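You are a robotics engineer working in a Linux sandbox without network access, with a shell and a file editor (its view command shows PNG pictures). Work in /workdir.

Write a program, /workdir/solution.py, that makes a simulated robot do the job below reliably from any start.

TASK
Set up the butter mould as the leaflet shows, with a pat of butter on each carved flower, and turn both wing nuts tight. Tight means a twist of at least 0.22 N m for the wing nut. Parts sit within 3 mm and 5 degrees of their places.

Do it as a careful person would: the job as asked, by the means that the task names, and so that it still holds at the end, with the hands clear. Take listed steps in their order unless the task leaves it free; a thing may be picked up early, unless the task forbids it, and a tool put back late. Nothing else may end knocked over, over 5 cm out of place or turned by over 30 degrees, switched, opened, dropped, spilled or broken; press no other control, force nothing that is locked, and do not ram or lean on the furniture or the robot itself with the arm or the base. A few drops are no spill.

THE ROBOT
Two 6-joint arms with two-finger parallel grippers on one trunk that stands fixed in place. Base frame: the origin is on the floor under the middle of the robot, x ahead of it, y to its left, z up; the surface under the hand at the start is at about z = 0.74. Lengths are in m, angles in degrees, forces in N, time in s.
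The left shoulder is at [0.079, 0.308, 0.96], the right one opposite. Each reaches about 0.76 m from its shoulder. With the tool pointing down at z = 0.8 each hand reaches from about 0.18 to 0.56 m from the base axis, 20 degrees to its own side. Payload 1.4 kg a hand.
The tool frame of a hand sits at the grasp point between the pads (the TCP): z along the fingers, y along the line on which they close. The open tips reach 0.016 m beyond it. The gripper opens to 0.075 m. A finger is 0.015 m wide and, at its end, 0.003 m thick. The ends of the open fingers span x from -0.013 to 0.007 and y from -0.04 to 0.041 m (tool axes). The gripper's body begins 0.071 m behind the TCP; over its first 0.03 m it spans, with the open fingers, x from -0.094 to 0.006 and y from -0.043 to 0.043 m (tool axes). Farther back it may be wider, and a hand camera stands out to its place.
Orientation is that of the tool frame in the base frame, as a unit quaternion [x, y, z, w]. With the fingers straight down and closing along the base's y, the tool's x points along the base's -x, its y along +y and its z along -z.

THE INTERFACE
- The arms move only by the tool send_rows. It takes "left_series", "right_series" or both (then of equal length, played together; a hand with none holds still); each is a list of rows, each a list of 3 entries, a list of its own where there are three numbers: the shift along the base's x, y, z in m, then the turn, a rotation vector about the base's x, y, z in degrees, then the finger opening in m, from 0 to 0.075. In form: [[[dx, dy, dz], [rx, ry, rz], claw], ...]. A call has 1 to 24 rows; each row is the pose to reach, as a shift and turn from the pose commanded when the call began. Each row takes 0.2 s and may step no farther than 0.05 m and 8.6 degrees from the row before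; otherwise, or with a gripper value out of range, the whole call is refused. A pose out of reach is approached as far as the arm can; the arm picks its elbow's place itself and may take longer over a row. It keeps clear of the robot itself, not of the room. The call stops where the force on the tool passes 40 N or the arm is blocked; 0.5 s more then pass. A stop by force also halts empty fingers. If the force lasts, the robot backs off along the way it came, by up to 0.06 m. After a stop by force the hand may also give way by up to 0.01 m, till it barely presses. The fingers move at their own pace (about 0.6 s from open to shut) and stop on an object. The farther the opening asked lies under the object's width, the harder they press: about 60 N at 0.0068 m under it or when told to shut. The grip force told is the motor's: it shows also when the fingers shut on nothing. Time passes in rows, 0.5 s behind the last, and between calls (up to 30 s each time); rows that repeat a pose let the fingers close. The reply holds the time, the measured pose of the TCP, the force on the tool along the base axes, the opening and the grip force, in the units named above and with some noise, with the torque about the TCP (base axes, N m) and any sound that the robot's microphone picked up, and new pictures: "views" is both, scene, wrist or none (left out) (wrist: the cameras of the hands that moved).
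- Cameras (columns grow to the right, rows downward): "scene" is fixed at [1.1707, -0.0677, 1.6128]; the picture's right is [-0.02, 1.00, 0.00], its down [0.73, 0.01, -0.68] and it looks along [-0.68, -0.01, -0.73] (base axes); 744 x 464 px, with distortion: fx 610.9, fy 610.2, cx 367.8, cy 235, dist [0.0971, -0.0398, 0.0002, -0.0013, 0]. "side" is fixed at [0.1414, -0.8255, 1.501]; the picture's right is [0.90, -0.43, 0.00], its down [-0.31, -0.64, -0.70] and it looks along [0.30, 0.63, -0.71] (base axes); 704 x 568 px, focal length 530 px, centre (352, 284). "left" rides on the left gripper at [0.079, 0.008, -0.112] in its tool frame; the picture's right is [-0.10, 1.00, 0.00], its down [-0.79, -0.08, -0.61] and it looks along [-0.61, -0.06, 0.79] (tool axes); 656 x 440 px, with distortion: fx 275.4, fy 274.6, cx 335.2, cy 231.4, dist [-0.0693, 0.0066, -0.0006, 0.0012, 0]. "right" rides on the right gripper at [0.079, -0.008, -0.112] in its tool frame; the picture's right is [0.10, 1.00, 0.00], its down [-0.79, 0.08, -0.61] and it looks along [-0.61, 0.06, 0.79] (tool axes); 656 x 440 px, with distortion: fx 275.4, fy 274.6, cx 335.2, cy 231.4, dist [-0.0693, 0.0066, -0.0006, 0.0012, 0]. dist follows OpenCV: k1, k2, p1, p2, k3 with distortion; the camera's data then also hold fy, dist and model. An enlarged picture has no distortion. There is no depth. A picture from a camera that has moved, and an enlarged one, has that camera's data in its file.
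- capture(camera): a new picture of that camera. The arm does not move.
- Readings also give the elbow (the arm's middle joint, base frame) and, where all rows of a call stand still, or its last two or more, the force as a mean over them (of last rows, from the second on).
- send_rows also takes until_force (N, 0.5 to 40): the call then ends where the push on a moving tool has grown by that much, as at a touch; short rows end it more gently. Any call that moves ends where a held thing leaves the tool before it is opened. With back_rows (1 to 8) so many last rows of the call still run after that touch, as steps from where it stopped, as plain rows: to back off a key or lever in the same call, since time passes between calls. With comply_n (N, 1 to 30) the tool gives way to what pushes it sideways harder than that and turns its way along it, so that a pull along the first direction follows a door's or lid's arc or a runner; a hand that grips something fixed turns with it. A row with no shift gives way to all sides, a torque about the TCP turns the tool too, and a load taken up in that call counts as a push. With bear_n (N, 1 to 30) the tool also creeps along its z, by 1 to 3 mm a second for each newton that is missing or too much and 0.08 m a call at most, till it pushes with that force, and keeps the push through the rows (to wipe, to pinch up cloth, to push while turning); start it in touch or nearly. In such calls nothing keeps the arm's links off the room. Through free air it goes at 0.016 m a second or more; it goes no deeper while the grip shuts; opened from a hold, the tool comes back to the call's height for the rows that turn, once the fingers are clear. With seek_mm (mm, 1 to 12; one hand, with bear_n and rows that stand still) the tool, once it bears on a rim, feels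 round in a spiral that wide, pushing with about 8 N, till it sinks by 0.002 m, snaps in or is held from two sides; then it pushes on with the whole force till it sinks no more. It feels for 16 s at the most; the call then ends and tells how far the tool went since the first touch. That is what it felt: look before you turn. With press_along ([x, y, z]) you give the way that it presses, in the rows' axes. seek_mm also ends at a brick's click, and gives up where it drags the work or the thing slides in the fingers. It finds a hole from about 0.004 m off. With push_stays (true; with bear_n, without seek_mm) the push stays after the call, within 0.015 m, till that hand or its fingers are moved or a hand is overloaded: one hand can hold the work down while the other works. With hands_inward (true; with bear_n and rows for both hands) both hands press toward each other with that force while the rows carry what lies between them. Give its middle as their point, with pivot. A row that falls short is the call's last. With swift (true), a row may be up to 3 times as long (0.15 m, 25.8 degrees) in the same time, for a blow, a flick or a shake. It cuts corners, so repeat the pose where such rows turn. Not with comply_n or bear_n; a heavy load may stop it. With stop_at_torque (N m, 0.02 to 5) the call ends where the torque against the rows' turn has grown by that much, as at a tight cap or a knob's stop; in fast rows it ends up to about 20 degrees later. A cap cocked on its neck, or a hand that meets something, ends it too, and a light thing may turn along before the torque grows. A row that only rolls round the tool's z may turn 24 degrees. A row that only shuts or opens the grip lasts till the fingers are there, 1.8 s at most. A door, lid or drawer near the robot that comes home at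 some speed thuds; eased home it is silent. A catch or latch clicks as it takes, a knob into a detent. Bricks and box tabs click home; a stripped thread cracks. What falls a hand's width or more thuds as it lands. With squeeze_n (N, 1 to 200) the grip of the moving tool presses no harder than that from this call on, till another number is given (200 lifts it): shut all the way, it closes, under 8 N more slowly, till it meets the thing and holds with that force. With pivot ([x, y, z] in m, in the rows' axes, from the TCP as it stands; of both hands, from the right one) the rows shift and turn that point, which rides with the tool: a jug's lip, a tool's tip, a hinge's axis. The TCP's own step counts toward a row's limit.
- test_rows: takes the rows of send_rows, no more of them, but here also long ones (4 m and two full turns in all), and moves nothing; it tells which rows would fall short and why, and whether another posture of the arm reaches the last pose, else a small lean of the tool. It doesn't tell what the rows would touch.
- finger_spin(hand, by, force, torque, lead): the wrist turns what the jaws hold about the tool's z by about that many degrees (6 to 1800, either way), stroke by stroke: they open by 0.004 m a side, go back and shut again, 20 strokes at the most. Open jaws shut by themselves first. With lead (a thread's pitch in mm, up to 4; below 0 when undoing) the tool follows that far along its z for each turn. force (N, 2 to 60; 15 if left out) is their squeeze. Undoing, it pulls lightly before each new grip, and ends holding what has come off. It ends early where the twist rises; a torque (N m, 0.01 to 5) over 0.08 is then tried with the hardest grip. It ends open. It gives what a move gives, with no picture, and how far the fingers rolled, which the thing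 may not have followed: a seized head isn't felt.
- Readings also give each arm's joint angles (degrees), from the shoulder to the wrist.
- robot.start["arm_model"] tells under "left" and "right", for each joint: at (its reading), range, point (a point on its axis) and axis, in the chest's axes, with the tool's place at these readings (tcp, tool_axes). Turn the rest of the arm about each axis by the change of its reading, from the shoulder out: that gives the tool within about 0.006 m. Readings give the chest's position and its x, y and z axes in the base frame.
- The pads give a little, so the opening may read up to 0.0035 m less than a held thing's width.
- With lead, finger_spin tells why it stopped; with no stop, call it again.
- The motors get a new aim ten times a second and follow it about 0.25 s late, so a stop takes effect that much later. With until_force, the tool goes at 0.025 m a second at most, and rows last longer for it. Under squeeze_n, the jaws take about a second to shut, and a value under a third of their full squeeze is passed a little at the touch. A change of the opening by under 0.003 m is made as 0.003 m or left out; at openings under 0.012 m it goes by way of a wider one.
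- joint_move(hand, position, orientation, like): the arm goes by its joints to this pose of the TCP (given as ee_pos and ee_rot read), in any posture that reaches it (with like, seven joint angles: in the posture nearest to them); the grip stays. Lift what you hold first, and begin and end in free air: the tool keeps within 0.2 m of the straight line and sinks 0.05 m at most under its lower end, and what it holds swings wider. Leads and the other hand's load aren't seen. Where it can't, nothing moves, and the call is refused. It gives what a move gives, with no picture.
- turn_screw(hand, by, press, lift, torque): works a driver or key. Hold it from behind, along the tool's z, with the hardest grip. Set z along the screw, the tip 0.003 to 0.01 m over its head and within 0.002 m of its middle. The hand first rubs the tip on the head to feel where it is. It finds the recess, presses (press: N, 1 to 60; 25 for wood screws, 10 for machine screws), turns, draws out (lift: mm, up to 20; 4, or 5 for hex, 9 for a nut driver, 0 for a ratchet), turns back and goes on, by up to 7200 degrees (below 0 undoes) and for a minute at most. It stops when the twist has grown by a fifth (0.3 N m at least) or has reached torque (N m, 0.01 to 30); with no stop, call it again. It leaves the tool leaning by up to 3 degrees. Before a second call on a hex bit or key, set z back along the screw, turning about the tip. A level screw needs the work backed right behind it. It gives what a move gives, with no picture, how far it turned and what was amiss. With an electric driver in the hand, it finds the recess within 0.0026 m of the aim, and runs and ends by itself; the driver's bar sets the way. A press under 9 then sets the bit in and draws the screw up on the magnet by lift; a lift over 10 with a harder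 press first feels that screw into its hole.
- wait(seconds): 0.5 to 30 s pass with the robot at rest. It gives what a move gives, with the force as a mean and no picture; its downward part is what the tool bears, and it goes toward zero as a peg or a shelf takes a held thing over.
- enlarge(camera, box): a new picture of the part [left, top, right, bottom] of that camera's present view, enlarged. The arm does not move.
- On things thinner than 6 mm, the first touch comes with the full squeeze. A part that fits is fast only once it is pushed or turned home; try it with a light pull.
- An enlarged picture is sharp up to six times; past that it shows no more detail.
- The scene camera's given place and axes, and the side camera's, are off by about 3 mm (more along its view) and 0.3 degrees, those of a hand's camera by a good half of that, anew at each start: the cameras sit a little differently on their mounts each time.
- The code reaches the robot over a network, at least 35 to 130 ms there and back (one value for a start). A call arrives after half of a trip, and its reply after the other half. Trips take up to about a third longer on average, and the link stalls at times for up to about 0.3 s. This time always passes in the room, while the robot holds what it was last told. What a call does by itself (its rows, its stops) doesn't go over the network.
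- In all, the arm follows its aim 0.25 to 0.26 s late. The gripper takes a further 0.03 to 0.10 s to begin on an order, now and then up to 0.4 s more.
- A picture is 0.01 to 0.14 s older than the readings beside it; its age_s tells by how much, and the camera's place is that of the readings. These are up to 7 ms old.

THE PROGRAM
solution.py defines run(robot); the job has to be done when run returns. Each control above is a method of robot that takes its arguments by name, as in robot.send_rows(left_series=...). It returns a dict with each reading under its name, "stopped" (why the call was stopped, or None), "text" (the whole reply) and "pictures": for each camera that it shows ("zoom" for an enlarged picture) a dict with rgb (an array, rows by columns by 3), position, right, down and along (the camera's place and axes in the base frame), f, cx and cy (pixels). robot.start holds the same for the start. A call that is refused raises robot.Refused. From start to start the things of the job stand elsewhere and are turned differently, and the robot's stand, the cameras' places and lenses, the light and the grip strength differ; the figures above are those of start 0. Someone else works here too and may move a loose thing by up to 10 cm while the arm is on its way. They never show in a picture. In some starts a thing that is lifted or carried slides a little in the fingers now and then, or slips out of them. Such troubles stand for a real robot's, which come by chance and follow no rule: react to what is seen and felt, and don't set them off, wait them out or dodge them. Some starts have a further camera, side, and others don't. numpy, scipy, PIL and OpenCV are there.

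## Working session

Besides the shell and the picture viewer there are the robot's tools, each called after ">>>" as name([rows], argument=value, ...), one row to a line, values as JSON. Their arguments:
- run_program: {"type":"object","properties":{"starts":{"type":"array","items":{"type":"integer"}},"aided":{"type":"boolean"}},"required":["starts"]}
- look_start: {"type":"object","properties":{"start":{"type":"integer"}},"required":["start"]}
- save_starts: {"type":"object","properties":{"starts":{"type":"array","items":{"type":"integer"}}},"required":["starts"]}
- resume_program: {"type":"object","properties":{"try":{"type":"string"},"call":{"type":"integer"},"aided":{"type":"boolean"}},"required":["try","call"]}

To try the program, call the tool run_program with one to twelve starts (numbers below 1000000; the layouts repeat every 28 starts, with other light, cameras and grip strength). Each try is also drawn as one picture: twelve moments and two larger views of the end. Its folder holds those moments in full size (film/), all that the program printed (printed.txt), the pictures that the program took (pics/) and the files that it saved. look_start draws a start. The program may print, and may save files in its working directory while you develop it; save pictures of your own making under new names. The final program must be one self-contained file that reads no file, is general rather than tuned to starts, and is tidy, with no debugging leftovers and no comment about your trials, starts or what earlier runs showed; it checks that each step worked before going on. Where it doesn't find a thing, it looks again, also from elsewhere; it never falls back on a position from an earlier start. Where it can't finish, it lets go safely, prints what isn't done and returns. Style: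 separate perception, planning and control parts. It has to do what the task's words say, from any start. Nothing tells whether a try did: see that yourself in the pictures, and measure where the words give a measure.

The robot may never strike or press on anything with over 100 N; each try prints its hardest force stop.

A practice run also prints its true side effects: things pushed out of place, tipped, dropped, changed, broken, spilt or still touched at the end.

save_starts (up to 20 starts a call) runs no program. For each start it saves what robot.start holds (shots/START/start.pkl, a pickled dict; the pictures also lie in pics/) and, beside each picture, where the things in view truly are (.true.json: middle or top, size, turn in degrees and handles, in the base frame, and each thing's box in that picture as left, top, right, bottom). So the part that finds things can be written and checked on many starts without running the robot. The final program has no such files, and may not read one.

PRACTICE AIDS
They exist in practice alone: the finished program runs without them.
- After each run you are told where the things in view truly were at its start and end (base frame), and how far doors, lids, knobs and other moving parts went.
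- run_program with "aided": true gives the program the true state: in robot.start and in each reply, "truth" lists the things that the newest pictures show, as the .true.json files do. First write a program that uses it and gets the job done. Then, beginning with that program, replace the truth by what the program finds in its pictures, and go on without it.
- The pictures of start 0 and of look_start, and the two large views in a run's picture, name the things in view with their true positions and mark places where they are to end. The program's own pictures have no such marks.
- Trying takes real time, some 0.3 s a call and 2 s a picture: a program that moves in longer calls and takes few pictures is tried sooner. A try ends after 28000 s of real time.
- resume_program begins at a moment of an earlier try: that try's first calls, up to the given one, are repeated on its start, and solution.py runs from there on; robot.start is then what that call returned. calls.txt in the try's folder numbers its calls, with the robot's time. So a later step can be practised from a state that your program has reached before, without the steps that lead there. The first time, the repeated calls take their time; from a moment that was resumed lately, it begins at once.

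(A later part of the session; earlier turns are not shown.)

```bash
cd /workdir; sed -n 290,540p src/skills.py; cat src/job.py
```

```text
        self.note("align", thing, self.base.pose @ local)

    def peck(self, arm, thing, local, entry, depth):
        """Lowers the part past an entry. Where it lands on the rim, the picture shows how to aim the next try."""
        offset, limit, rng = np.zeros(3), np.array([4 * MM, 4 * MM, 2 * DEG]), np.random.default_rng(0)

        def tool(height):
            return self.base.pose @ local @ pose(rot_z(offset[2]), (*offset[:2], height)) @ inv(thing.grip)

        for attempt in range(12):
            above = tool(entry + 4 * MM)
            arm.go([above] * 3 + arm.straight(tool(depth), 0.0025, above), pace=0.3, free=False, look=True)
            self.world.jolt(thing)
            self.watch(arm, thing, self.base)
            if attempt % 3 == 1 or thing.kind == "butter pat":
                self.glance(apply(thing.pose, thing.shape.corners), thing, self.base)
            self.note("down", thing, self.base.pose @ local, entry, depth, arm.hand.force, offset)
            if self.misfit(thing, self.base.pose @ local)[1] < entry - 2.5 * MM:
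                return offset
            at = inv(self.base.pose @ local) @ thing.pose
            scatter = rng.normal(size=3) * [0.6 * MM, 0.6 * MM, 0.5 * MM / thing.shape.size[0]] * (attempt > 2)
            offset = np.clip(offset - 0.7 * np.array([*at[:2, 3], yaw_of(at)]) + scatter, -limit, limit)
        raise Trouble("the %s does not go in" % thing.kind)

    def sweep_in(self, arm, thing, local):
        """Drags a long side's lower corner across the groove till it drops in, then lowers the other end."""
        out, end = np.sign(local[1, 3] * local[1, 1]), np.sign(apply(inv(thing.grip), PAD)[0])
        corner = np.array([end * 98, out * 5, 0]) * MM

        def play(step, *keys):
            """Each key: the corner's shift toward its end, outward and up (mm), and how far the other end is raised."""
            path = [arm.hand.tool]
            for x, y, z, pitch in keys:
                at = pose(rot_y(end * pitch * DEG), corner + np.array([end * x, out * y, z]) * MM) @ shift(*-corner)
                path += arm.straight(self.base.pose @ local @ at @ inv(thing.grip), step * MM, path[-1])
            arm.go(path[1:], free=z > 20, look=True)
            self.world.jolt(thing)
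            self.watch(arm, thing, self.base)
            self.note("down", thing, self.base.pose @ local, 0, z * MM, arm.hand.force, np.zeros(3))
            return apply(inv(self.base.pose @ local) @ thing.pose, corner)[2]

        for attempt in range(4):
            play(8, (-6, 3.5 + attempt, 23, 2))
            low = play(1.5, (-6, 3.5 + attempt, 9, 2), (-6, 1, 0, 2), (-6, -7, 0, 2), (-6, 5, 0, 2), (-6, 0, 0, 2))
            for reach in (8, 9, 10):
                if 2.5 * MM < low < 12 * MM:
                    low = play(2, (-6, -reach, 0, 2), (-6, reach, 0, 2), (-6, -reach, 0, 2), (-6, 0, 0, 2))
            for _ in range(2 * (low < 3.5 * MM)):
                play(3, (-4, 0, 1, 2), (7, 0, 1, 2), (7, 0, 0, 0), (6, 0, -2, -1), (0, 0, -3, 0))
                if self.misfit(thing, self.base.pose @ local)[1] < 3 * MM:
                    return
        raise Trouble("the long side does not go in")

    def insert(self, arm, move):
        thing, (seat, local) = move.thing, move.goal
        thing.guesses.append(self.base.pose @ local)
        self.travel(arm, self.base.pose @ raised(local, seat.entries[0] + 0.022) @ inv(thing.grip))
        self.watch(arm, thing, self.base)
        self.hover(arm, thing, local, seat.entries[0] + 0.009, 4 * MM)
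        self.glance(apply(thing.pose, thing.shape.corners), thing, self.base)
        if thing.kind == "long side":
            self.sweep_in(arm, thing, local)
        else:
            self.hover(arm, thing, local, seat.entries[0] + 0.004, 1.5 * MM)
            for entry in seat.entries:
                offset = self.peck(arm, thing, local, entry, max(entry - 7 * MM, -3 * MM))
            end = pose(rot_z(offset[2] / 2), (*offset[:2] / 2, seat.drop or -3 * MM))
            arm.go(arm.straight(self.base.pose @ local @ end @ inv(thing.grip), 0.005), free=False, look=True)
            self.world.jolt(thing)
            self.watch(arm, thing, self.base)
            self.note("down", thing, self.base.pose @ local, 0, 0, arm.hand.force, offset)
        if self.misfit(thing, self.base.pose @ local)[1] > seat.drop + 0.012:
            raise Trouble("the %s does not go down" % thing.kind)
        self.let_go(arm, move, move.width + (0.02 if seat.drop else 0.007))
        place, tilts = self.base.pose @ local, np.minimum(1.5, 2 * MM / thing.shape.size[[1, 0, 0]] / DEG)
        self.world.put(thing, place, spread((1, 1, 1.5), tilts, place[:3, :3]), self.base)
        arm.go(arm.straight(raised(arm.hand.tool, 0.05), 0.01), look=True)
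        self.watch(arm, thing, self.base)
        self.note("placed", thing, self.base.pose @ local)
        if not self.settle_in(thing, seat):
            self.glance(apply(thing.pose, thing.shape.corners), thing, self.base)
            if not self.settle_in(thing, seat):
                raise Trouble("the %s does not sit right" % thing.kind)

    def settle_in(self, thing, seat):
        """Takes the part as built in if it sits in the seat. Returns whether it does."""
        sideways, high = min(self.misfit(thing, self.base.pose @ local) for local in seat.poses())
        if sideways < 3.5 * MM and high < (8 if seat.drop else 3.5) * MM:
            thing.base, seat.thing, seat.done = self.base, thing, True
        return seat.done

    def on_stud(self, seat, yaw, height):
        return pose(rot_z(yaw), apply(self.base.pose, [*seat.pose[:2, 3], height]))

    def stroke_ends(self, hand, seat, grasp):
        """The nut's turn with the wrist wound back, and at the end of a stroke, which leaves room for tightening."""
        ends = []
        for roll in (-102 * DEG, 78 * DEG):
            yaw = math.atan2(*(self.on_stud(seat, 0, 0)[:3, 3] - hand.kin.foot)[1::-1]) - roll
            yaw -= math.atan2(-grasp[0, 1], grasp[1, 1])
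            for _ in range(4):
                yaw += wrap(hand.joints_for(self.on_stud(seat, yaw, NUT_DOWN) @ grasp)[5] - roll)
            ends.append(yaw)
        return ends

    def turn(self, arm, seat, grasp, start, end, height, **options):
        yaws = np.linspace(start, end, int(abs(end - start) / (7.9 * DEG)) + 2)[1:]
        return arm.go([self.on_stud(seat, yaw, height) @ grasp for yaw in yaws], **options)

    def start_nut(self, arm, move):
        """Sets the nut on its stud and gives it a first turn, till a light pull no longer lifts it."""
        thing, seat, hand = move.thing, move.goal[0], arm.hand
        rest = seat.pose[2, 3]
        for attempt in range(4):
            first, last = self.stroke_ends(hand, seat, inv(thing.grip))
            local = inv(self.base.pose) @ self.on_stud(seat, first, rest)
            self.travel(arm, self.base.pose @ raised(local, 0.022) @ inv(thing.grip))
            self.watch(arm, thing, self.base)
            self.hover(arm, thing, local, 0.009, 2 * MM)
            self.glance(apply(thing.pose, thing.shape.corners), thing, self.base)
            self.hover(arm, thing, local, 0.005, 0.8 * MM)
            arm.go(arm.straight(self.base.pose @ raised(local, -0.004) @ inv(thing.grip), 0.002), free=False)
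            self.turn(arm, seat, inv(thing.grip), first, last, rest - 0.004, free=False, stop_at_torque=0.15)
            low = hand.tool
            arm.go(arm.straight(raised(low, 0.009), 0.003), free=False)
            self.note("pull", (hand.tool[2, 3] - low[2, 3]) / MM, hand.force)
            if hand.tool[2, 3] - low[2, 3] < 0.004:
                arm.go([low], free=False)
                there = self.on_stud(seat, yaw_of(thing.pose), rest)
                self.world.put(thing, there, spread((0.3, 0.3, 1), (0.5, 0.5, 8)), self.base)
                thing.base, seat.thing, seat.hand = self.base, thing, hand
                arm.grip(OPEN, 2)
                return
        raise Trouble("the wing nut does not take the thread")

    def find_wings(self, arm, thing):
        """Looks at a nut on its stud, whichever way its wings point."""
        def agreement(where):
            others = [t for t in self.world.known if t is not thing]
            share, count = support(arm.view, Body(thing.shape, where), others, arm.hand.bodies())
            return (share - 0.5) * count

        self.watch(arm, self.base)
        best = max((moved(thing.pose, turn=UP * a * DEG) for a in range(-90, 90, 6)), key=agreement)
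        if agreement(best) > agreement(thing.pose) + 2:
            self.world.put(thing, best, spread((0.3, 0.3, 0.8), (0.3, 0.3, 4)), self.base)
            self.world.observe(arm.view, arm.hand, [thing], rough=False)

    def screw_down(self, seat):
        """Turns a nut down its stud, half a turn at a time, and then tight."""
        thing, hand, arm = seat.thing, seat.hand, self.call_on(seat.hand)
        first, last = self.stroke_ends(hand, seat, BOSS_GRASP)

        def height():
            return float(np.clip((inv(self.base.pose) @ thing.pose)[2, 3], NUT_DOWN, seat.pose[2, 3]))

        def wound_back():
            return first + 11 * DEG - (first + 11 * DEG - yaw_of(thing.pose)) % math.pi

        def turned():
            return (first + last) / 2 + wrap(yaw_of(hand.tool @ inv(BOSS_GRASP)) - (first + last) / 2)

        if norm(apply(hand.tool, PAD) - thing.centre) > 0.008:
            self.travel(arm, self.on_stud(seat, wound_back(), height() + 0.03) @ BOSS_GRASP, OPEN)
            self.find_wings(arm, thing)
            arm.go(arm.straight(self.on_stud(seat, wound_back(), height()) @ BOSS_GRASP, 0.008))
        stops = 0
        for stroke in range(22):
            for _ in range(3):
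                self.turn(arm, seat, BOSS_GRASP, turned(), wound_back(), height(), look=True)
                self.find_wings(arm, thing)
                if abs(wrap(wound_back() - turned(), math.pi)) < 12 * DEG:
                    break
            arm.grip(0, squeeze_n=30)
            start, stopped = turned(), False
            if abs(hand.width - 17 * MM) < 4 * MM:
                stopped = self.turn(arm, seat, BOSS_GRASP, start, last, height() - 1.5 * MM, free=False, stop_at_torque=0.13)
            stops = (stops + 1) * stopped
            self.note("stroke", thing, seat, height() / MM, hand.width / MM, stopped, hand.torque[2])
            seat.done = stopped and height() < NUT_DOWN + (1 + min(stops, 2) * 1.5) * MM and self.tighten(arm, seat, turned())
            arm.grip(OPEN)
            gone = turned() - start
            there = self.on_stud(seat, yaw_of(thing.pose) + gone, max(height() + PITCH * gone / (2 * math.pi), NUT_DOWN))
            self.world.put(thing, there, spread((0.3, 0.3, 0.6), (0.3, 0.3, 12)), self.base)
            if seat.done:
                arm.go(arm.straight(raised(hand.tool, 0.04), 0.01))
                return
        raise Trouble("the wing nut does not come tight")

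    def tighten(self, arm, seat, yaw):
        """Turns on in small steps till the wrist shows the twist, with a margin for its friction."""
        arm.grip(0, 2, squeeze_n=200)
        for step in range(1, 12):
            arm.go([self.on_stud(seat, yaw - step * 3 * DEG, NUT_DOWN) @ BOSS_GRASP] * 2, free=False)
            self.note("twist", arm.hand.torque[2])
            if arm.hand.torque[2] > TIGHT or arm.hand.joints[5] > 110 * DEG:
                break
        tight = arm.hand.torque[2] > TIGHT
        arm.go([arm.hand.tool], free=False)
        return tight

    def move_base(self, site):
        """Takes the base by both studs to its site."""
        def plan():
            way = self.planner.carry_base(base, site)
            if not way:
                raise Trouble("the base cannot be taken by both studs")
            return way

        base = self.base
        self.park()
        for attempt in range(2):
            go_together({self.arms[hand]: self.way(self.arms[hand], raised(start, 0.075), 0.045)
                         for hand, (start, _) in plan()[0].items()}, 0.045, views="wrist")
            for arm in self.arms.values():
                self.watch(arm, base)
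            tools, site, lift = plan()
            if all(norm(pose_gap(hand.tool, ends[0])[1]) < 0.3 for hand, ends in tools.items()):
                break
        arms = {self.arms[hand]: ends for hand, ends in tools.items()}
        go_together({arm: arm.straight(raised(start, 0.06)) + arm.straight(start, start=raised(start, 0.06))
                     for arm, (start, _) in arms.items()})
        for arm, (start, _) in arms.items():
            self.steer(arm, start, 1.5 * MM)
            arm.grip(0, squeeze_n=30)
            self.note("width", arm.hand.width / MM, 16)
            if abs(arm.hand.width - 15.5 * MM) > 3 * MM:
                raise Trouble("the grip on a stud failed")
        first = base.pose
        studs = {arm: apply(inv(first), apply(ends[0], PAD)) for arm, ends in arms.items()}
        count = int(max(norm(pose_gap(*ends)[0]) for ends in arms.values()) / 0.012) + 2

        def tool(arm, part, height):
            m = between(*arms[arm], part)
            return moved(m, apply(between(first, site, part), studs[arm]) - apply(m, PAD) + UP * height)

        rises = np.linspace(0, lift, int(lift / 0.01) + 2)[1:]
        way = [(0, h) for h in rises] + [(p, lift) for p in np.linspace(0, 1, count)[1:]] + [(1, lift - h) for h in rises]
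        go_together({arm: [tool(arm, *at) for at in way] for arm in arms})
        a, b = sorted(arms, key=lambda arm: studs[arm][0])
        pads = [apply(arm.hand.tool, PAD) for arm in (a, b)]
        where = pose(rot_z(math.atan2(*(pads[1] - pads[0])[1::-1])), (*np.mean(pads, 0)[:2], TABLE))
        self.note("base", where, site, lift)
        self.world.put(base, where, spread((3, 3, 0.2), (0.1, 0.1, 1.5)))
        for arm in arms:
            arm.grip(0.045, 2)
        go_together({arm: arm.straight(raised(arm.hand.tool, 0.08)) for arm in arms}, views="wrist")
        for arm in arms:
            self.watch(arm, base)
from skills import *

# ---------------------------------------------------------------- the job

MOST_STEPS, MOST_TROUBLES = 110, 30


class Job:
    """Follows the leaflet, planning each piece of work afresh from what the model holds."""

    def __init__(self, worker):
        self.worker, self.world, self.planner = worker, worker.world, worker.planner
        self.steps, self.move = leaflet_steps(), None
        self.site, self.base_moves, self.prepared, self.corridors = None, 0, set(), {}

    @property
    def base(self):
        return self.worker.base

    def seats_for(self, kind):
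        return [seat for step in self.steps for seat in step if seat.kind == kind and not seat.thing]

    def route(self, thing, seats, where, **options):
        """The way of a part to one of these seats, with the base at `where`. A nut goes to the stud on its own side."""
        hands = list(self.world.hands.values())
        if thing.kind == "wing nut":
            seats = sorted(seats, key=lambda seat: (where @ seat.pose)[1, 3])
            nuts = sorted((t for t in self.world.of_kind("wing nut") if not t.base), key=lambda t: t.pose[1, 3])
            seats = [seats[min(nuts.index(thing), len(seats) - 1)]]
            hands = [self.world.hands["left" if (where @ seats[0].pose)[1, 3] > where[1, 3] else "right"]]
        goals = [(seat, local) for seat in seats for local in seat.poses()]
        move = self.planner.route(thing, [where @ raised(local, seat.drop) for seat, local in goals], hands, **options)
        if move and move.goal is not None:
            move.goal = goals[move.goal]
        return move

    def route_in_turn(self, thing, where, aside=False):
        """The way of a part to its seat, with all built in by then that the leaflet has before it."""
        order = [step[0].kind for step in self.steps]
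        left = [t for t in self.world.things if t is not thing and t is not self.base
                and (t.kind not in order or order.index(t.kind) >= order.index(thing.kind))]
        later = Relief(self.planner.floor, left + [Body(self.base.shape if thing.kind == order[0] else MOULD, where)])
        return self.route(thing, self.seats_for(thing.kind), where, aside=aside, later=later)

    def keep_clear(self, where):
        self.planner.reserved = [footprint(self.base.shape, where, 0.03)] + [
            corridor for thing, corridor in self.corridors.items() if not thing.base]

    def unblock(self, thing, seats):
        """The move that takes another part out of the way of the hand that is to fetch this one, or None."""
        others = sorted((t for t in self.planner.loose() if t is not thing), key=lambda t: norm(t.centre - thing.centre))
        for other in others[:4]:
            move = self.route(thing, seats, self.base.pose, without=other)
            if move:
                self.corridors[thing] = apply(stance(thing) @ move.tool, CLOUD.hull * 1.2)
                self.keep_clear(self.base.pose)
                return self.route_in_turn(other, self.base.pose, aside=True)
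        return None

    def drag(self, thing):
        """Slides a part to where it is easier to take, if there is a way. Returns whether it was tried."""
        plan = thing.kind in TOPS and thing.drags < 3 and self.planner.drag(thing)
        if plan:
            thing.drags += 1
            self.worker.note("drag", thing.kind, plan[0].name, math.acos(-plan[1][2, 2]) / DEG, plan[2], plan[3] / MM)
            self.worker.drag(thing, *plan)
        return bool(plan)

    def carry(self, move):
        if move.strains() and self.drag(move.thing):
            return
        self.move = move
        self.worker.note("move", move)
        self.worker.pick(self.worker.call_on(move.hand), move)
        self.worker.deliver(move)

    def prepare(self):
        """Clears the site, brings the base there, and moves the parts that could not be fetched once the mould stands.
        Returns whether there was something to do."""
        if self.site is None:
            self.site = self.planner.site(self.base)
        sited = norm(pose_gap(self.base.pose, self.site)[0]) < 0.02 and abs(
            wrap(yaw_of(self.base.pose) - yaw_of(self.site), math.pi)) < 10 * DEG or self.base_moves >= 3
        where = self.base.pose if sited else self.site
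        self.keep_clear(where)
        in_way = [] if sited else self.planner.lying_on(self.base, where)
        for thing in in_way + [t for t in self.planner.loose() if t not in self.prepared]:
            move = self.route_in_turn(thing, where, aside=thing in in_way)
            if move and move.goal:
                self.prepared.add(thing)
            elif move:
                self.carry(move)
                return True
            elif thing in in_way and self.drag(thing):
                return True
        if not sited:
            self.base_moves, self.prepared = self.base_moves + 1, set()
            self.worker.move_base(self.site)
        return not sited

    def build(self, step):
        """Brings a part of this step nearer to its seat, or screws it down."""
        started = [seat for seat in step if seat.thing and not seat.done]
        if started:
            return self.worker.screw_down(started[0])
        seat = next(seat for seat in step if not seat.done)
        seats = self.seats_for(seat.kind) if seat.kind == "wing nut" else [seat]
        self.keep_clear(self.base.pose)
        parts = [t for t in self.world.of_kind(seat.kind) if not t.base]
        if seat.kind != "wing nut" and any(self.worker.settle_in(t, seat) for t in parts):
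            return None
        moves = [self.route(t, seats, self.base.pose) for t in parts]
        if not any(moves):
            moves = [self.unblock(t, seats) for t in parts]
        if any(moves):
            self.carry(min(filter(None, moves), key=lambda move: move.cost))
        elif not any(self.drag(t) for t in parts):
            raise Stuck("there is no way to fetch a " + seat.kind)

    def advance(self):
        """Does the next piece of work. Returns False when there is none left."""
        step = next((step for step in self.steps if not all(seat.done for seat in step)), None)
        lost = [t for t in self.world.things if t.lost or t.strikes > 2]
        if step is None:
            return False
        if self.base is None:
            self.worker.survey()
        elif lost:
            lost[0].lost = True
            self.worker.find_again(lost[0])
        elif self.move and self.move.thing.holder:
            if self.move.tries > 1:
                self.move = self.planner.aside(self.move.hand)
            self.worker.deliver(self.move)
        elif any(seat.thing for seat in self.steps[0]) or not self.prepare():
            self.build(step)
        return True

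    def recover(self):
        """Takes note of what has left the fingers, and gets the hands clear."""
        for hand, arm in self.worker.arms.items():
            if hand.has_lost_load():
                thing = hand.load
                self.world.put(thing, at_rest(thing.pose), spread(30, 30))
                thing.lost = True
        for arm in self.worker.arms.values():
            self.worker.withdraw(arm)

    def work(self):
        troubles, shaken = 0, False
        for _ in range(MOST_STEPS):
            try:
                if shaken:
                    self.recover()
                shaken = False
                if not self.advance():
                    return
            except (Trouble, self.worker.link.Refused) as trouble:
                print("Trouble:", trouble)
                troubles, shaken = troubles + 1, True
                if troubles > MOST_TROUBLES:
                    break
        raise Stuck("too many tries have failed")

    def finish(self):
        """Puts down what a hand still holds, takes the hands away, and tells what is left."""
        for _ in range(3):
            try:
                self.recover()
                for hand in self.world.hands.values():
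                    if hand.load:
                        self.worker.deliver(self.planner.aside(hand))
                self.worker.park()
                break
            except (Trouble, self.worker.link.Refused) as trouble:
                print("Trouble:", trouble)
        left = [seat.kind for step in self.steps for seat in step if not seat.done]
        print("Not done: " + ", ".join(left) if left else "The mould is set up and both wing nuts are tight.")


def run(robot):
    world = World(robot.start)
    job = Job(Worker(robot, world, Planner(world)))
    try:
        job.work()
    except Stuck as reason:
        print("Giving up:", reason)
    finally:
        job.finish()
```

```bash
cd /workdir; cat ed.py; cat t_far.py; cat t_plan.py; cat src/harness.py; cat src/kin.py
```

```text
def edit(path,*pairs):
    path='/workdir/src/'+path+'.py'; s=open(path).read()
    for a,b in pairs:
        if isinstance(a,tuple):
            i=s.index(a[0]); j=s.index(a[1],i) if a[1] else len(s); s=s[:i]+b+s[j:]
        else:
            assert s.count(a)==1,(path,a,s.count(a)); s=s.replace(a,b)
    open(path,'w').write(s)
import sys; sys.path.insert(0,'/workdir/src')
from harness import *
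from lay import truth
for s in map(int,sys.argv[1:]):
    st=pickle.load(open(f'shots/{s}/start.pkl','rb')); w=World(st); fl=add_truth(w,truth(s)); P=Planner(w); P.floor=fl
    out=[]
    for t in w.things:
        if t.kind in GRASPS:
            g=GRASPS[t.kind]; tools=stance(t)@g.tools; ok=np.isfinite(g.costs_at(stance(t)[None],False)[0]+P.relief(t,w.of_kind('base')[0]).crowding(tools,g.openings))
            best=max((np.where(ok&np.isfinite(reach_cost(h,tools)),h.kin.solve(tools)[1],-1).max()) for h in w.hands.values())
            if best<.075: out.append('%s%s %.0f'%(t.kind[:7],f1(t.pose[:2,3],MM),best/MM))
    print(s,*out)
import sys; sys.path.insert(0,'/workdir/src')
from harness import *
from lay import truth
class Fake:
    def __init__(s,w,P): s.world,s.planner,s.base=w,P,w.of_kind('base')[0]
    def note(s,*a): pass
    def call_on(s,h): pass
    def settle_in(s,*a): return False
    def pick(s,a,m): pass
    def drag(s,t,h,tool,op,by): print('DRAG',t.kind[:2],h.name[0],'lean %.0f spare %.0f'%(math.acos(-tool[2,2])/DEG,h.kin.solve(tool)[1]/MM),op,f1(by[:2],MM),end=' '); t.pose=moved(t.pose,by)
    def deliver(s,m):
        t=m.thing
        if not m.goal: print('~%s%s%s%s(%d,%.1f)'%(t.kind[:2],m.hand.name[0],'_'*int(rest_of(m.place)),'!'*int(m.rough),lean_of(stance(t)@m.tool),reach_cost(m.hand,stance(t)@m.tool)),end=' '); t.pose=at_rest(m.place); t.handled=True; return
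        seat,local=m.goal; t.pose=s.base.pose@local; t.base=s.base; seat.thing=t; seat.done=True
        print('%s%s%d:%.1f'%(t.kind[:2],m.hand.name[0].upper(),lean_of(m.place@m.tool),m.cost),end=' ') if m.cost>.6 else print('.',end='')
    def move_base(s,site):
        t0=time.time(); cb=s.planner.carry_base(s.base,site); print('BASE',f1(site[:2,3],MM),round(yaw_of(site)/DEG),cb and (round(float(cb[2]),3),'gap %.0f'%(1000*min(s.planner.apart({h:between(*e,p) for h,e in cb[0].items()}) for p in(0,.25,.5,.75,1))),'%.0fs'%(time.time()-t0)),end=' '); s.base.pose=cb[1] if cb else site
for a in sys.argv[1:]:
    if a[0]=='w': w,fl=pickle.load(open(f'v/{a}.pkl','rb')); [setattr(t,'lost',False) for t in w.things]
    else: s=int(a); st=pickle.load(open(f'shots/{s}/start.pkl','rb')); w=World(st); fl=add_truth(w,truth(s))
    t0=time.time(); P=Planner(w); P.floor=fl
    job=Job(Fake(w,P)); print(a,end=' ')
    try:
        for k in range(40):
            if not job.advance(): break
        else: print('LOOP',end=' ')
    except Stuck as e: print('FAIL',e,end=' ')
    print('%.0fs'%(time.time()-t0),flush=True)
import os
os.environ.setdefault("OPENBLAS_NUM_THREADS","1")
import pickle, time, os, json, sys
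from job import *
import world as W
np.set_printoptions(precision=1,suppress=True,linewidth=170)
SH={{'base':'mould base','slate':'butter slate'}.get(k,k):v for k,v in SHAPES.items()}
def truth_pose(t):
    n=t['name']; c=np.array(t['centre'],float); R=rot_z(t['yaw']*DEG)
    if n=='wing nut' and t['tilt']>45:
        R=R@rot_x(math.pi/2); return pose(R,c-R[:,2]*.0115)
    c[2]=t['foot_top_z'][0]; return pose(R,c)
class Link:
    def __init__(s,robot,n=0): s.robot=robot; s.n=n; s.start=robot.start; s.clock=0; s.Refused=robot.Refused; s.truth={}
    def __getattr__(s,k):
        if k.startswith('__') or k=='robot': raise AttributeError(k)
        f=getattr(s.robot,k)
        def call(**kw):
            s.n+=1; r=f(**kw); s.clock=r.get('clock') or s.clock
            if r.get('truth'): s.truth=r['truth']
            if REC: os.makedirs('rec',exist_ok=True); pickle.dump((k,kw,r),open('rec/%03d.pkl'%s.n,'wb'))
            if r['stopped']: print('  [%d] STOP'%s.n,r['stopped'])
            for line in r['text'].split('\n'):
                if not line.startswith(('clock','left_','right_','chest','taken','left joints','right joints','truth')) and k!='enlarge': print('  [%d] >'%s.n,line[:300])
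            return r
        return call
    def __getstate__(s): return {k:v for k,v in s.__dict__.items() if k not in('robot','Refused','start')}
def draw(view,bodies,hands=(),scale=2,crop=None,scene=None,spacing=3):
    im=cv2.resize(view.rgb,None,fx=scale,fy=scale,interpolation=cv2.INTER_CUBIC)
    for b in bodies:
        e=visible_edges(view,b,scene or bodies,hands,spacing)
        for p,r in zip(e['pixel'],e['rim']):
            cv2.circle(im,tuple(np.round(((p+.5)*scale-.5)*16).astype(int).tolist()),9,(255,0,255) if r else (0,255,0),-1,cv2.LINE_AA,4)
    if crop: im=im[int(crop[1]*scale):int(crop[3]*scale),int(crop[0]*scale):int(crop[2]*scale)]
    return im
def zoom_box(view,pts,pad=8):
    px=view.project(pts)[0]; lo=np.maximum(px.min(0)-pad,0); hi=np.minimum(px.max(0)+pad,[view.width,view.height])
    return [int(lo[0]),int(lo[1]),int(hi[0]),int(hi[1])] if (hi-lo).min()>8 else None
def add_truth(w,things,cov=spread((1,1,.2),(.2,.2,1))):
    for t in things:
        if t['name'] in SH and t['name']!='leaflet': w.add(Thing(SH[t['name']],truth_pose(t)),cov)
    if not w.of_kind('board stand'):
        c=sorted(w.of_kind('cross board'),key=lambda t:t.pose[1,3])[-1]
        w.add(Thing(SH['board stand'],c.pose@pose(rot_z(-math.pi/2),[0,0,-.008])),cov)
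    if not w.of_kind('slate'):
        a,b=w.of_kind('butter pat'); w.add(Thing(SH['butter slate'],pose(a.pose[:3,:3]@rot_z(math.pi/2),(a.pose[:3,3]+b.pose[:3,3])/2-UP*.008)),spread((3,3,.2),(.2,.2,2)))
    fl=Floor(); u=np.zeros(Floor.SIZE,np.uint8)
    lo=min(apply(t.pose,t.shape.corners)[:,0].min() for t in w.things); hi=max(apply(t.pose,t.shape.corners)[:,1].max() for t in w.things)
    Floor.paint(u,[(x,y) for x in(lo-.02,.7) for y in(-.55,hi)],1); fl.usable=u>0
    return fl

def f1(v,k=1): return '['+' '.join('%.1f'%x for x in np.asarray(v)/k)+']'
def lean_of(T): return math.degrees(math.asin(np.clip(-T[2,0],-1,1)))
class DevWorker(Worker):
    def note(s,what,*a):
        n='[%d %.0fs]'%(s.link.n,s.link.clock)
        if what=='look':
            arm,things=a; bad=[t for t in s.world.things if t.seen[1]>10 and t.seen[0]<.6]
            if bad or VERB or any(t.seen[0]<.8 for t in things): print(n,'look',arm.name[0],' '.join('%s %.2f/%d'%(t.kind[:5],*t.seen) for t in things),'| bad:',[t.kind[:5] for t in s.world.things if t.seen[1]>10 and t.seen[0]<.6])
            im=draw(arm.view,[t for t in s.world.things if t.seen[1]],[b for h in s.world.hands.values() for b in h.bodies()],scene=s.world.things)
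            os.makedirs('ov',exist_ok=True); cv2.imwrite('ov/%03d.jpg'%s.link.n,im[...,::-1],[1,85])
        elif what=='glance':
            view,things=a
            if VERB or any(t.seen[0]<.8 for t in things): print(n,'glance',' '.join('%s %.2f/%d'%(t.kind[:5],*t.seen) for t in things),'| bad:',[t.kind[:5] for t in s.world.things if t.seen[1]>10 and t.seen[0]<.6])
            im=draw(view,[t for t in s.world.things if t.seen[1]],[b for h in s.world.hands.values() for b in h.bodies()],scene=s.world.things,spacing=5)
            os.makedirs('ov',exist_ok=True); cv2.imwrite('ov/%03d.jpg'%s.link.n,im[...,::-1],[1,85])
        elif what=='spot':
            arm,t,x=a; print(n,'spot',t.kind,'was',f1(t.pose[:3,3],MM),x and ('q %.2f share %.2f'%(x.quality,x.share),f1(x.pose[:3,3],MM),round(yaw_of(x.pose)/DEG),round(math.acos(x.pose[2,2])/DEG)),[(u['centre'],u['yaw'],u['tilt']) for u in s.link.truth if u['name'] in SH and SH[u['name']].name==t.kind])
            os.makedirs('ov',exist_ok=True); cv2.imwrite('ov/%03d.jpg'%s.link.n,draw(arm.view,[Body(t.shape,x.pose)] if x else [])[...,::-1],[1,85])
        elif what=='grasp': d,r=pose_gap(a[1],a[0].hand.tool); print(n,'grasp miss',f1(d,MM),f1(r,DEG))
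        elif what in('align','down','placed'):
            m=inv(a[1])@a[0].pose; print(n,what,f1(m[:3,3],MM),f1(log_rot(m[:3,:3]),DEG),*(('entry %.0f cmd %.0f F'%(a[2]/MM,a[3]/MM),f1(a[4]),'off',f1(a[5]/[MM,MM,DEG]),s.brief(a[0])) if what=='down' else ()))
            if what=='placed': s.show_truth(a[0])
        elif what=='move': m=a[0]; print(n,'=== move',m.thing.kind,m.hand.name,'cost %.1f lean %.0f w %.0f'%(m.cost,lean_of(m.place@m.tool),m.width/MM),f1(m.thing.pose[:3,3],MM),'->',f1(m.place[:3,3],MM),bool(m.goal),'rough'*int(m.rough))
        elif what=='stroke':
            t=min((t for t in s.link.truth if t['name']=='wing nut'),key=lambda t:norm(t['centre']-a[0].centre),default=None)
            print(n,'stroke h%.1f w%.1f'%(a[2],a[3]),a[4],a[5],'yaw %.0f %.2f'%(yaw_of(a[0].pose)/DEG,a[0].seen[0]),t and (t['yaw'],round(t['foot_top_z'][0]/MM-740)))
        elif what=='base': print(n,'base',f1(a[0][:3,3],MM),'%.1f'%(yaw_of(a[0])/DEG),'site',f1(a[1][:3,3],MM),'%.1f'%(yaw_of(a[1])/DEG),a[2])
        else: print(n,what,*[round(x,2) if isinstance(x,float) else x for x in a])
    def brief(s,thing):
        tr=[t for t in s.link.truth if t['name'] in SH and SH[t['name']].name==thing.kind]
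        if not tr: return ''
        t=min(tr,key=lambda t:norm(np.array(t['centre'])-thing.centre)); return 'T z%.0f t%s'%(t['foot_top_z'][0]/MM-740,t['tilt'])
    def show_truth(s,thing):
        tr=[t for t in s.link.truth if t['name'] in SH and SH[t['name']].name==thing.kind]
        if tr:
            t=min(tr,key=lambda t:norm(np.array(t['centre'])-thing.centre)); print('    truth',t['centre'],t['yaw'],t['tilt'],t['foot_top_z'],'est',f1(thing.centre,MM),'%.1f'%(yaw_of(thing.pose)/DEG))
def save(job):
    for a in job.worker.arms.values(): a.view=None
    if job.worker.base: job.worker.finder.pictures=[]; job.worker.finder.sightings=[]; job.worker.finder.found={}
    os.makedirs('ck',exist_ok=True); pickle.dump(job,open('ck/%03d.pkl'%job.worker.link.n,'wb')); print('CK',job.worker.link.n,'%.0fs real %.0fs cpu'%(time.time()-T0,time.process_time()))
def load(path,robot=None):
    job=pickle.load(open(path,'rb')); l=job.worker.link
    if robot: l.robot=robot; l.start=robot.start; l.Refused=robot.Refused
    for t in job.world.things:
        t.shape=SHAPES[t.kind]
        for k,v in dict(tried_grasps=[],drags=0).items(): t.__dict__.setdefault(k,v)
    return job
T0=time.time()
VERB=False
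REC=True

class DevJob(Job):
    def advance(s):
        try: return super().advance()
        except Trouble as e: print('[%d] TROUBLE'%s.worker.link.n,e); raise
        finally: save(s)
def drive(job):
    """Runs the job with the log in log.txt, and prints a short summary."""
    import contextlib, traceback
    with open('log.txt','w',buffering=1) as f, contextlib.redirect_stdout(f):
        try: job.work()
        except Stuck as e: print('STUCK',e)
        except Exception: print('CRASH',traceback.format_exc())
        job.finish()
    L=open('log.txt').read().split('\n')
    print('calls',job.worker.link.n,'troubles',sum('TROUBLE' in l for l in L),[l for l in L if l.startswith(('STUCK','CRASH'))],L[-2][:150])
def dev_run(robot):
    link=Link(robot); w=World(robot.start); pickle.dump(robot.start,open('start.pkl','wb'))
    drive(DevJob(DevWorker(link,w,Planner(w))))
def resume(robot,path,steps=None):
    """Goes on from a checkpoint; the robot may have moved since."""
    job=load(path,robot); job.world.take_reading(robot.start) if 'left_ee_pos' in robot.start else None
    for a in job.worker.arms.values():
        if norm(pose_gap(a.aim,a.hand.reading)[0])>.012: a.aim=a.hand.reading.copy(); a.adrift=True
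    if steps: import job as J; J.MOST_STEPS=steps; job.finish=lambda:None; job.__class__=ShortJob
    drive(job)
class ShortJob(DevJob):
    def __getstate__(s): return {k:v for k,v in s.__dict__.items() if k!='finish'}
from geom import *


class Kinematics:
    """Closed-form model of one arm. Joints: swing, shoulder, elbow, pitch, side, roll (radians)."""

    def __init__(self, model, chest):
        keep = [0, 1, 3, 4, 5, 6]
        point = np.array(model["point"])[keep] + chest
        axis = unit(np.array(model["axis"])[keep])
        at = np.array(model["at"])[keep] * DEG
        tool = pose(Rotation.from_matrix(np.array(model["tool_axes"]).T).as_matrix(), model["tcp"] + chest)
        along = tool[:3, 2]
        wrist = point[5] + along * ((point[4] - point[5]) @ along)
        self.foot = np.array([point[0][0], point[0][1], point[1][2]])
        self.offset = norm((point[1] - point[0])[:2])
        self.upper = norm(point[2] - point[1])
        self.fore = norm(point[3] - point[2])
        self.neck = norm(wrist - point[3])
        self.wrist = apply(inv(tool), wrist) * [1, 0, 1]
        q = self.solve(tool)[0]
        natural = self.frames(q)[1]
        self.sign = np.sign((natural * axis).sum(1))
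        self.zero = q - self.sign * at
        ends = np.array(model["range"])[keep] * DEG * self.sign[:, None] + self.zero[:, None]
        self.low, self.high = ends.min(1), ends.max(1)

    def solve(self, tool):
        """Joint angles for tool poses (..., 4, 4), and how far short of full stretch the arm is."""
        x, z = tool[..., :3, 0], tool[..., :3, 2]
        w = tool[..., :3, :3] @ self.wrist + tool[..., :3, 3] - self.foot
        swing = np.arctan2(w[..., 1], w[..., 0])
        c, s = np.cos(swing), np.sin(swing)
        z_out, z_side = c * z[..., 0] + s * z[..., 1], c * z[..., 1] - s * z[..., 0]
        x_out, x_side = c * x[..., 0] + s * x[..., 1], c * x[..., 1] - s * x[..., 0]
        aim = np.arctan2(z_out, z[..., 2]) % (2 * np.pi)
        side = np.arcsin(np.clip(z_side, -1, 1))
        ca, sa = np.cos(aim), np.sin(aim)
        roll = np.arctan2(x_side * np.cos(side) - (x_out * sa + x[..., 2] * ca) * np.sin(side),
                          x_out * ca - x[..., 2] * sa)
        out = np.hypot(w[..., 0], w[..., 1]) - self.offset - self.neck * sa
        high = w[..., 2] - self.neck * ca
        span = np.hypot(out, high)
        elbow = np.arccos(np.clip((span ** 2 - self.upper ** 2 - self.fore ** 2) / (2 * self.upper * self.fore), -1, 1))
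        shoulder = np.arctan2(out, high) - np.arctan2(self.fore * np.sin(elbow), self.upper + self.fore * np.cos(elbow))
        q = np.stack([swing, shoulder, elbow, aim - shoulder - elbow, side, roll], -1)
        return q, self.upper + self.fore - span

    def frames(self, q):
        """Points on the joints' axes, the axes, and the tool's pose."""
        rot = rot_z(q[0])
        points, axes = [self.foot], [UP]
        p = self.foot + rot[:, 0] * self.offset
        for angle, length in zip(q[1:4], (self.upper, self.fore, self.neck)):
            points.append(p)
            axes.append(rot[:, 1])
            rot = rot @ rot_y(angle)
            p = p + rot[:, 2] * length
        axes.append(-rot[:, 0])
        rot = rot @ rot_x(-q[4])
        axes.append(rot[:, 2])
        rot = rot @ rot_z(q[5])
        return np.array(points + [p, p]), np.array(axes), pose(rot, p - rot @ self.wrist)

    def jacobian(self, q):
        points, axes, tool = self.frames(q)
        return np.vstack([np.cross(axes, tool[:3, 3] - points).T, axes.T])

    def from_reading(self, angles):
        return np.array(angles)[[0, 1, 3, 4, 5, 6]] * DEG * self.sign + self.zero
```

```bash
cd /workdir; cat src/world.py
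```

```text
from scipy.linalg import block_diag
from vision import *
from kin import *

TABLE = 0.74


def nudged(m, twist):
    """The pose m shifted and turned in its own axes."""
    return m @ pose(exp_rot(twist[3:]), twist[:3])


def carried(rot, lever):
    """Takes a shift and turn given in the axes rot to base axes, about a point that lies `lever` further on."""
    return np.block([[rot, np.cross(rot.T, lever).T], [np.zeros((3, 3)), rot]])


def locate_by_fingers(view, opening):
    """The pose of a hand's camera in the tool frame, from the outline of the fingers, and its covariance."""
    fingers = hand_bodies(np.eye(4), opening)[1:]
    mover = Mover(view, view.pose[:3, 3])
    prior = spread(1.6, 0.15)
    search([view], fingers, mover, prior, tries=600)
    left = fit([view], fingers, [mover], prior, blurs=(2.0, 1.2, 0.8), spacing=2.0)
    axes = np.kron(np.eye(2), view.pose[:3, :3])
    return view.pose, axes.T @ left @ axes + spread(0.2, 0.02)


class FixedCamera:
    """The scene or side camera, with the correction to its given pose."""

    def __init__(self, name, picture):
        self.name, self.view = name, View(picture)
        self.pose = self.view.pose
        self.prior = spread((3, 3, 6), 0.35)

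    def box_round(self, points, least=130):
        """The part of the picture to enlarge for these points, or None if they are out of view."""
        self.view.pose = self.pose
        pixels, size = self.view.project(points)[0], np.array([self.view.width, self.view.height])
        if not self.view.inside(pixels).any():
            return None
        half = size / size[0] * min(max(((np.ptp(pixels, axis=0) + 16) / size * size[0]).max(), least), size[0]) / 2
        middle = np.clip((pixels.min(0) + pixels.max(0)) / 2, half, size - half)
        return [int(v) for v in (*(middle - half), *(middle + half))]

    def correct(self, step):
        self.pose = nudged(self.pose, step)


class Hand:
    """Where a hand truly is: its readings, and what the pictures have shown to be wrong with them."""

    OFFSET, JOINTS, TOOL, SLACK, MOUNT = slice(0, 6), slice(0, 22), slice(22, 28), slice(28, 34), slice(34, 40)
    USUAL = np.array([0, 35, 70, 60, 0, 0]) * DEG
    PLAY = np.array([0.2, 0.12, 0.15, 0.25, 0.35, 0.35]) * DEG

    def __init__(self, name, start):
        self.name = name
        model = start["arm_model"][name]
        self.kin = Kinematics(model, np.array(start["chest position"]))
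        self.error, self.load, self.load_width = np.zeros(40), None, 0.0
        self.take_reading(start)
        view = View(start["pictures"][name])
        view.pose = inv(self.kin.frames(self.kin.from_reading(model["at"]))[2]) @ view.pose
        self.given_mount, mount_cov = locate_by_fingers(view, self.width)
        sigmas = np.array([1, 2.5, 2.5, 3, 3, 3] + [0.1, 0.15, 0.5, 1] + [1.2] * 6 + [0.7] * 6) * DEG
        self.prior = block_diag(np.diag(sigmas ** 2), spread(1.5, 0.3), self.slack_cov(), mount_cov)

    def take_reading(self, reply):
        self.reading = pose(Rotation.from_quat(reply[self.name + "_ee_rot"]).as_matrix(), reply[self.name + "_ee_pos"])
        self.joints = self.kin.from_reading(reply[self.name + "_joint angles"])
        self.width = reply[self.name + "_width"]
        self.force = np.array(reply[self.name + "_force"])
        self.torque = np.array(reply[self.name + "_ft_torque"])

    def has_lost_load(self):
        return self.load is not None and self.width < min(self.load_width - 4 * MM, self.load_width * 0.6)

    def weight_torques(self, q):
        points, axes, tool = self.kin.frames(q)
        masses = [(1.3, (points[1] + points[2]) / 2), (1.0, (points[2] + points[3]) / 2), (0.85, points[4]),
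                  (0.65, apply(tool, [-0.04, 0, -0.1]))]
        moments = [sum(m * (c - points[j]) for m, c in masses[j - 1:]) for j in range(1, 5)]
        return (np.cross(moments, -9.81 * UP) * axes[1:5]).sum(1)

    def joint_terms(self, q):
        """What a joint's error is made of: an offset, sag under weight, and a trend over its range."""
        sag = np.eye(6)[:, 1:5] * self.weight_torques(q)
        return np.hstack([np.eye(6), sag, np.diag(q - self.USUAL), np.diag((q - self.USUAL) ** 2 / 2)])

    def joint_error(self, q):
        return self.joint_terms(q) @ self.error[self.JOINTS]

    def true_tool(self, q):
        return nudged(self.kin.frames(q + self.joint_error(q))[2], self.error[self.TOOL] + self.error[self.SLACK])

    def joints_for(self, tool):
        """The joint readings at which the tool truly has this pose, as far as their ranges allow."""
        true = self.kin.solve(tool @ inv(nudged(np.eye(4), self.error[self.TOOL] + self.error[self.SLACK])))[0]
        read = true - self.joint_error(true - self.joint_error(true - self.error[self.OFFSET]))
        return np.clip(read, self.kin.low + 1.5 * DEG, self.kin.high - 1.5 * DEG)

    @property
    def tool(self):
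        return self.true_tool(self.joints) @ inv(self.kin.frames(self.joints)[2]) @ self.reading

    @property
    def mount(self):
        return nudged(self.given_mount, self.error[self.MOUNT])

    @property
    def pose(self):
        """The pose of the hand's camera."""
        return self.tool @ self.mount

    def slack_cov(self):
        rows = np.kron(np.eye(2), self.reading[:3, :3].T) @ self.kin.jacobian(self.joints) * self.PLAY
        return rows @ rows.T + spread(0.6, 0.1)

    def tool_rows(self, point):
        """How the tool shifts at this point and turns, for each term of the error."""
        tool, rows = self.tool, np.zeros((6, len(self.error)))
        lever = point - tool[:3, 3]
        jacobian = carried(np.eye(3), lever) @ self.kin.jacobian(self.joints + self.joint_error(self.joints))
        rows[:, self.JOINTS] = jacobian @ self.joint_terms(self.joints)
        rows[:, self.TOOL] = rows[:, self.SLACK] = carried(tool[:3, :3], lever)
        return rows

    def correct(self, step):
        self.error = self.error + step

    def bodies(self):
        return hand_bodies(self.tool, self.width)


class Thing(Body):
    """A part on the table, in the mould (`base` is set) or in a hand (`holder` is set, `grip` is its pose there)."""

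    def __init__(self, shape, where):
        super().__init__(shape, where)
        self.kind = shape.name
        self.holder = self.grip = self.base = None
        self.seen, self.tried_grasps, self.strikes, self.drags = (0.0, 0.0), [], 0, 0
        self.lost, self.handled, self.guesses = False, False, []

    def fits(self, least=0.62):
        """Whether the last picture agreed with the pose, or showed too little of the thing to tell."""
        return self.seen[0] > least or self.seen[1] < 10

    @property
    def centre(self):
        return apply(self.pose, UP * self.shape.size[2] / 2)

    def correct(self, step):
        if self.holder:
            self.grip = moved(self.grip, step[:3], step[3:])
        else:
            self.pose = moved(self.pose, step[:3], step[3:])


class World:
    """A Kalman filter over the cameras' and the arms' errors and the poses of the things."""

    def __init__(self, start):
        self.hands = {name: Hand(name, start) for name in ("left", "right")}
        self.cameras = {name: FixedCamera(name, p) for name, p in start["pictures"].items() if name not in self.hands}
        self.things, self.slots, self.cov = [], {}, np.zeros((0, 0))
        for item in (*self.hands.values(), *self.cameras.values()):
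            self.reset(item, item.prior)

    def reset(self, item, cov):
        """Forgets what the filter knew of the item and gives it this covariance."""
        if item not in self.slots:
            self.slots[item] = np.arange(len(self.cov), len(self.cov) + len(cov))
            self.cov = block_diag(self.cov, cov)
        at = self.slots[item]
        self.cov[at], self.cov[:, at] = 0, 0
        self.cov[np.ix_(at, at)] = cov

    def add(self, thing, cov):
        self.things.append(thing)
        self.reset(thing, cov)
        return thing

    @property
    def known(self):
        return [t for t in self.things if not t.lost]

    def of_kind(self, kind):
        return [t for t in self.things if t.kind == kind]

    def state(self):
        return self.cov.copy(), [(item, {k: v.copy() for k, v in vars(item).items() if k in ("pose", "grip", "error")
                                         and v is not None}) for item in self.slots]

    def restore(self, state):
        self.cov = state[0].copy()
        for item, values in state[1]:
            vars(item).update({k: v.copy() for k, v in values.items()})

    def loosen(self, thing, cov):
        """The thing may have been pushed, and with it all that is built on it. A held one may have slid."""
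        rows = np.zeros((len(self.cov), 6))
        for t in self.things:
            if t is thing or t.base is thing:
                rows[self.slots[t]] = carried(np.eye(3), t.pose[:3, 3] - thing.pose[:3, 3])
        self.cov += rows @ cov @ rows.T

    def jolt(self, thing):
        """A held thing has touched something: it may have shifted between the pads, and the arm has given way."""
        self.loosen(thing, spread((0.4, 0.02, 0.4), (0.05, 3 if thing.kind == "butter pat" else 0.5, 0.05)))
        self.slacken(thing.holder, 1)
        for base in self.of_kind("base"):
            self.loosen(base, spread((0.25, 0.25, 0), (0, 0, 0.1)))

    def slacken(self, hand, times):
        slack = self.slots[hand][Hand.SLACK]
        self.cov[np.ix_(slack, slack)] += hand.slack_cov() * times

    def take_reading(self, reply):
        for hand in self.hands.values():
            before = hand.joints
            hand.take_reading(reply)
            travel = np.abs(hand.joints - before).max() / DEG
            keep, at = math.exp(-travel / 25), self.slots[hand][Hand.SLACK]
            hand.error[Hand.SLACK] *= keep
            self.cov[at] *= keep
            self.cov[:, at] *= keep
            self.cov[np.ix_(at, at)] += hand.slack_cov() * (1 - keep ** 2 + min(travel, 1) * 0.4 + 0.01)
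        self.follow_hands()

    def follow_hands(self):
        for t in self.things:
            if t.holder:
                t.pose = t.holder.tool @ t.grip

    def rows(self, item, pivot):
        """How the item (for a hand: its camera) shifts and turns about the pivot, for each term of the state."""
        rows = np.zeros((6, len(self.cov)))
        at, lever = self.slots[item], pivot - item.pose[:3, 3]
        if isinstance(item, Hand):
            rows[:, at] = item.tool_rows(pivot)
            rows[:, at[Hand.MOUNT]] = carried(item.pose[:3, :3], lever)
        elif isinstance(item, FixedCamera):
            rows[:, at] = carried(item.pose[:3, :3], lever)
        elif item.holder:
            rows[:, self.slots[item.holder]] = item.holder.tool_rows(pivot)
            rows[:, at] = carried(item.holder.tool[:3, :3], lever)
        else:
            rows[:, at] = carried(np.eye(3), lever)
        return rows

    def doubt(self, item, other):
        """Covariance of the item's pose relative to the other's, about the item's origin."""
        rows = self.rows(item, item.pose[:3, 3]) - self.rows(other, item.pose[:3, 3])
        return rows @ self.cov @ rows.T

    def take(self, thing, hand, grip, cov):
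        thing.holder, thing.grip, thing.base, thing.lost = hand, grip, None, False
        hand.load, hand.load_width = thing, hand.width
        self.reset(thing, cov)
        self.follow_hands()

    def put(self, thing, where, cov, beside=None):
        """The thing stands free at this pose, known as well as cov says, relative to `beside` if that is given."""
        if thing.holder:
            thing.holder.load = None
        thing.holder = thing.grip = None
        thing.pose, thing.shape, thing.strikes, thing.lost, thing.handled = where, SHAPES[thing.kind], 0, False, True
        self.reset(thing, cov)
        if beside:
            rows, at = self.rows(beside, where[:3, 3]), self.slots[thing]
            shared = rows @ self.cov
            self.cov[at] += shared
            self.cov[:, at] += shared.T
            self.cov[np.ix_(at, at)] += shared @ rows.T

    def relocate(self, thing, where, cov, beside):
        """The thing was found at this pose, or half a turn from it; what is built on it has gone along."""
        if thing.kind != "wing nut":
            where = min(where, where @ pose(rot_z(math.pi)), key=lambda m: norm(pose_gap(thing.pose, m)[1]))
        riders = [(t, where @ inv(thing.pose) @ t.pose) for t in self.things if t.base is thing]
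        self.put(thing, where, cov, beside)
        for t, there in riders:
            self.put(t, there, spread(0.5, 0.5), thing)

    def correct(self, step):
        for item, at in self.slots.items():
            item.correct(step[at])
        self.follow_hands()

    def sight(self, view, camera, thing, pixel):
        """Takes in that the thing's middle shows at this pixel, if that is credible. Returns whether it was."""
        view.pose, at = camera.pose, thing.centre
        rows = pull_rows(view, np.array([at, at]), np.eye(2), at) @ (self.rows(thing, at) - self.rows(camera, at))
        miss, scatter = pixel - view.project(at)[0], rows @ self.cov @ rows.T + np.eye(2) * 2.5 ** 2
        credible = miss @ np.linalg.solve(scatter, miss) < 14
        if credible:
            gain = np.linalg.solve(scatter, rows @ self.cov).T
            self.cov = self.cov - gain @ scatter @ gain.T
            self.correct(gain @ miss)
        return credible

    def observe(self, view, camera, things=None, rough=True):
        """Fits the things to a picture of this camera and updates the filter. Each thing's `seen` tells how it fits."""
        view.pose = camera.pose
        scene = self.known
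        hands = {hand: hand.bodies() for hand in self.hands.values()}
        covers = sum(hands.values(), [])
        shown = []
        for t in scene if things is None else things:
            t.seen = (0.0, 0.0)
            if len(visible_edges(view, t, scene, covers)["pixel"]) >= 10:
                shown.append(t)
        if not shown:
            return
        pivot = camera.tool[:3, 3] if isinstance(camera, Hand) else view.pose[:3, 3]
        movers = [Mover(view, pivot)] + [Mover(t, t.pose[:3, 3]) for t in shown]
        rows = np.vstack([self.rows(item, m.pivot) for item, m in zip([camera] + shown, movers)])
        prior = rows @ self.cov @ rows.T + np.kron(np.eye(len(movers)), spread(0.03, 0.01))
        if rough:
            self.find_roughly(view, camera, movers, prior, [Mover(b, pivot) for b in hands.get(camera, [])], covers)
        left = fit([view], shown, movers, prior, scene, covers)
        for t in shown:
            t.seen = support(view, t, scene, covers)
        good = [t for t in shown if t.seen[0] > 0.55]
        if len(good) < len(shown):
            left = fit([view], good, movers, prior, scene, covers, blurs=(1.3, 1.0))
        found = np.concatenate([m.state for m in movers])
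        fitted = view.pose
        for m in movers[1:]:
            m.set(np.zeros(6))
        gain = np.linalg.solve(prior, rows @ self.cov).T
        step = gain @ found
        self.cov = self.cov - gain @ (prior - left) @ gain.T
        self.cov = (self.cov + self.cov.T) / 2
        self.correct(step)
        if isinstance(camera, Hand):
            rest = inv(camera.tool) @ fitted @ inv(camera.mount)
            camera.error[Hand.SLACK] += np.concatenate([rest[:3, 3], log_rot(rest[:3, :3])])
            self.follow_hands()

    def find_roughly(self, view, camera, movers, prior, riders, covers):
        """Brings the camera, then each thing, within the fit's reach, where the filter is less sure than that."""
        def blur(i, cov):
            pts = apply(movers[i].thing.pose, movers[i].thing.shape.corners[::3])
            pts = pts[view.project(pts)[1] > 0.03]
            rows = np.vstack([pull_rows(view, pts, np.tile(a, (len(pts), 1)), movers[i].pivot) for a in np.eye(2)])
            return math.sqrt(np.median(((rows @ cov) * rows).sum(1))) if len(pts) else 0.0

        def settle(i):
            """Takes mover i as known: the others follow as far as they are bound to it."""
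            nonlocal prior
            at = np.arange(6 * i, 6 * i + 6)
            gain = np.linalg.solve(prior[np.ix_(at, at)] + np.eye(6) * 1e-10, prior[at]).T
            step = (gain @ (movers[i].state - expected[i])).reshape(-1, 6)
            prior = prior - gain @ prior[at]
            for j in waiting:
                expected[j] += step[j]
                movers[j].set(expected[j].copy())

        def own(i):
            return prior[6 * i:6 * i + 6, 6 * i:6 * i + 6]

        expected = np.zeros((len(movers), 6))
        waiting = sorted(range(1, len(movers)), key=lambda i: -norm(movers[i].thing.shape.size))
        given = prior - prior[:, :6] @ np.linalg.solve(prior[:6, :6], prior[:6])
        steady = [i for i in waiting if movers[i].thing.holder is not camera
                  and np.trace(given[6 * i:6 * i + 3, 6 * i:6 * i + 3]) < (6 * MM) ** 2]
        if steady:
            i = max(steady, key=lambda i: norm(movers[i].thing.shape.size) / norm(movers[i].pivot - view.pose[:3, 3]))
            cov = self.doubt(movers[i].thing, camera)
            if blur(i, cov) > 2.0:
                about = carried(np.eye(3), movers[0].pivot - movers[i].pivot)
                search([view], [movers[j].thing for j in steady], movers[0], 1.5 * about @ cov @ about.T, self.known, covers)
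                for m in riders:
                    m.set(movers[0].state)
            held = [j for j in waiting if j not in steady]
            waiting, rest = held, waiting
            settle(0)
            waiting = rest
        while waiting:
            i = waiting.pop(0)
            thing = movers[i].thing
            cov = own(i) if steady else self.doubt(thing, camera)
            if blur(i, cov) > 2.5:
                search([view], [thing], movers[i], cov, self.known, covers, tries=1000)
                settle(i)
```

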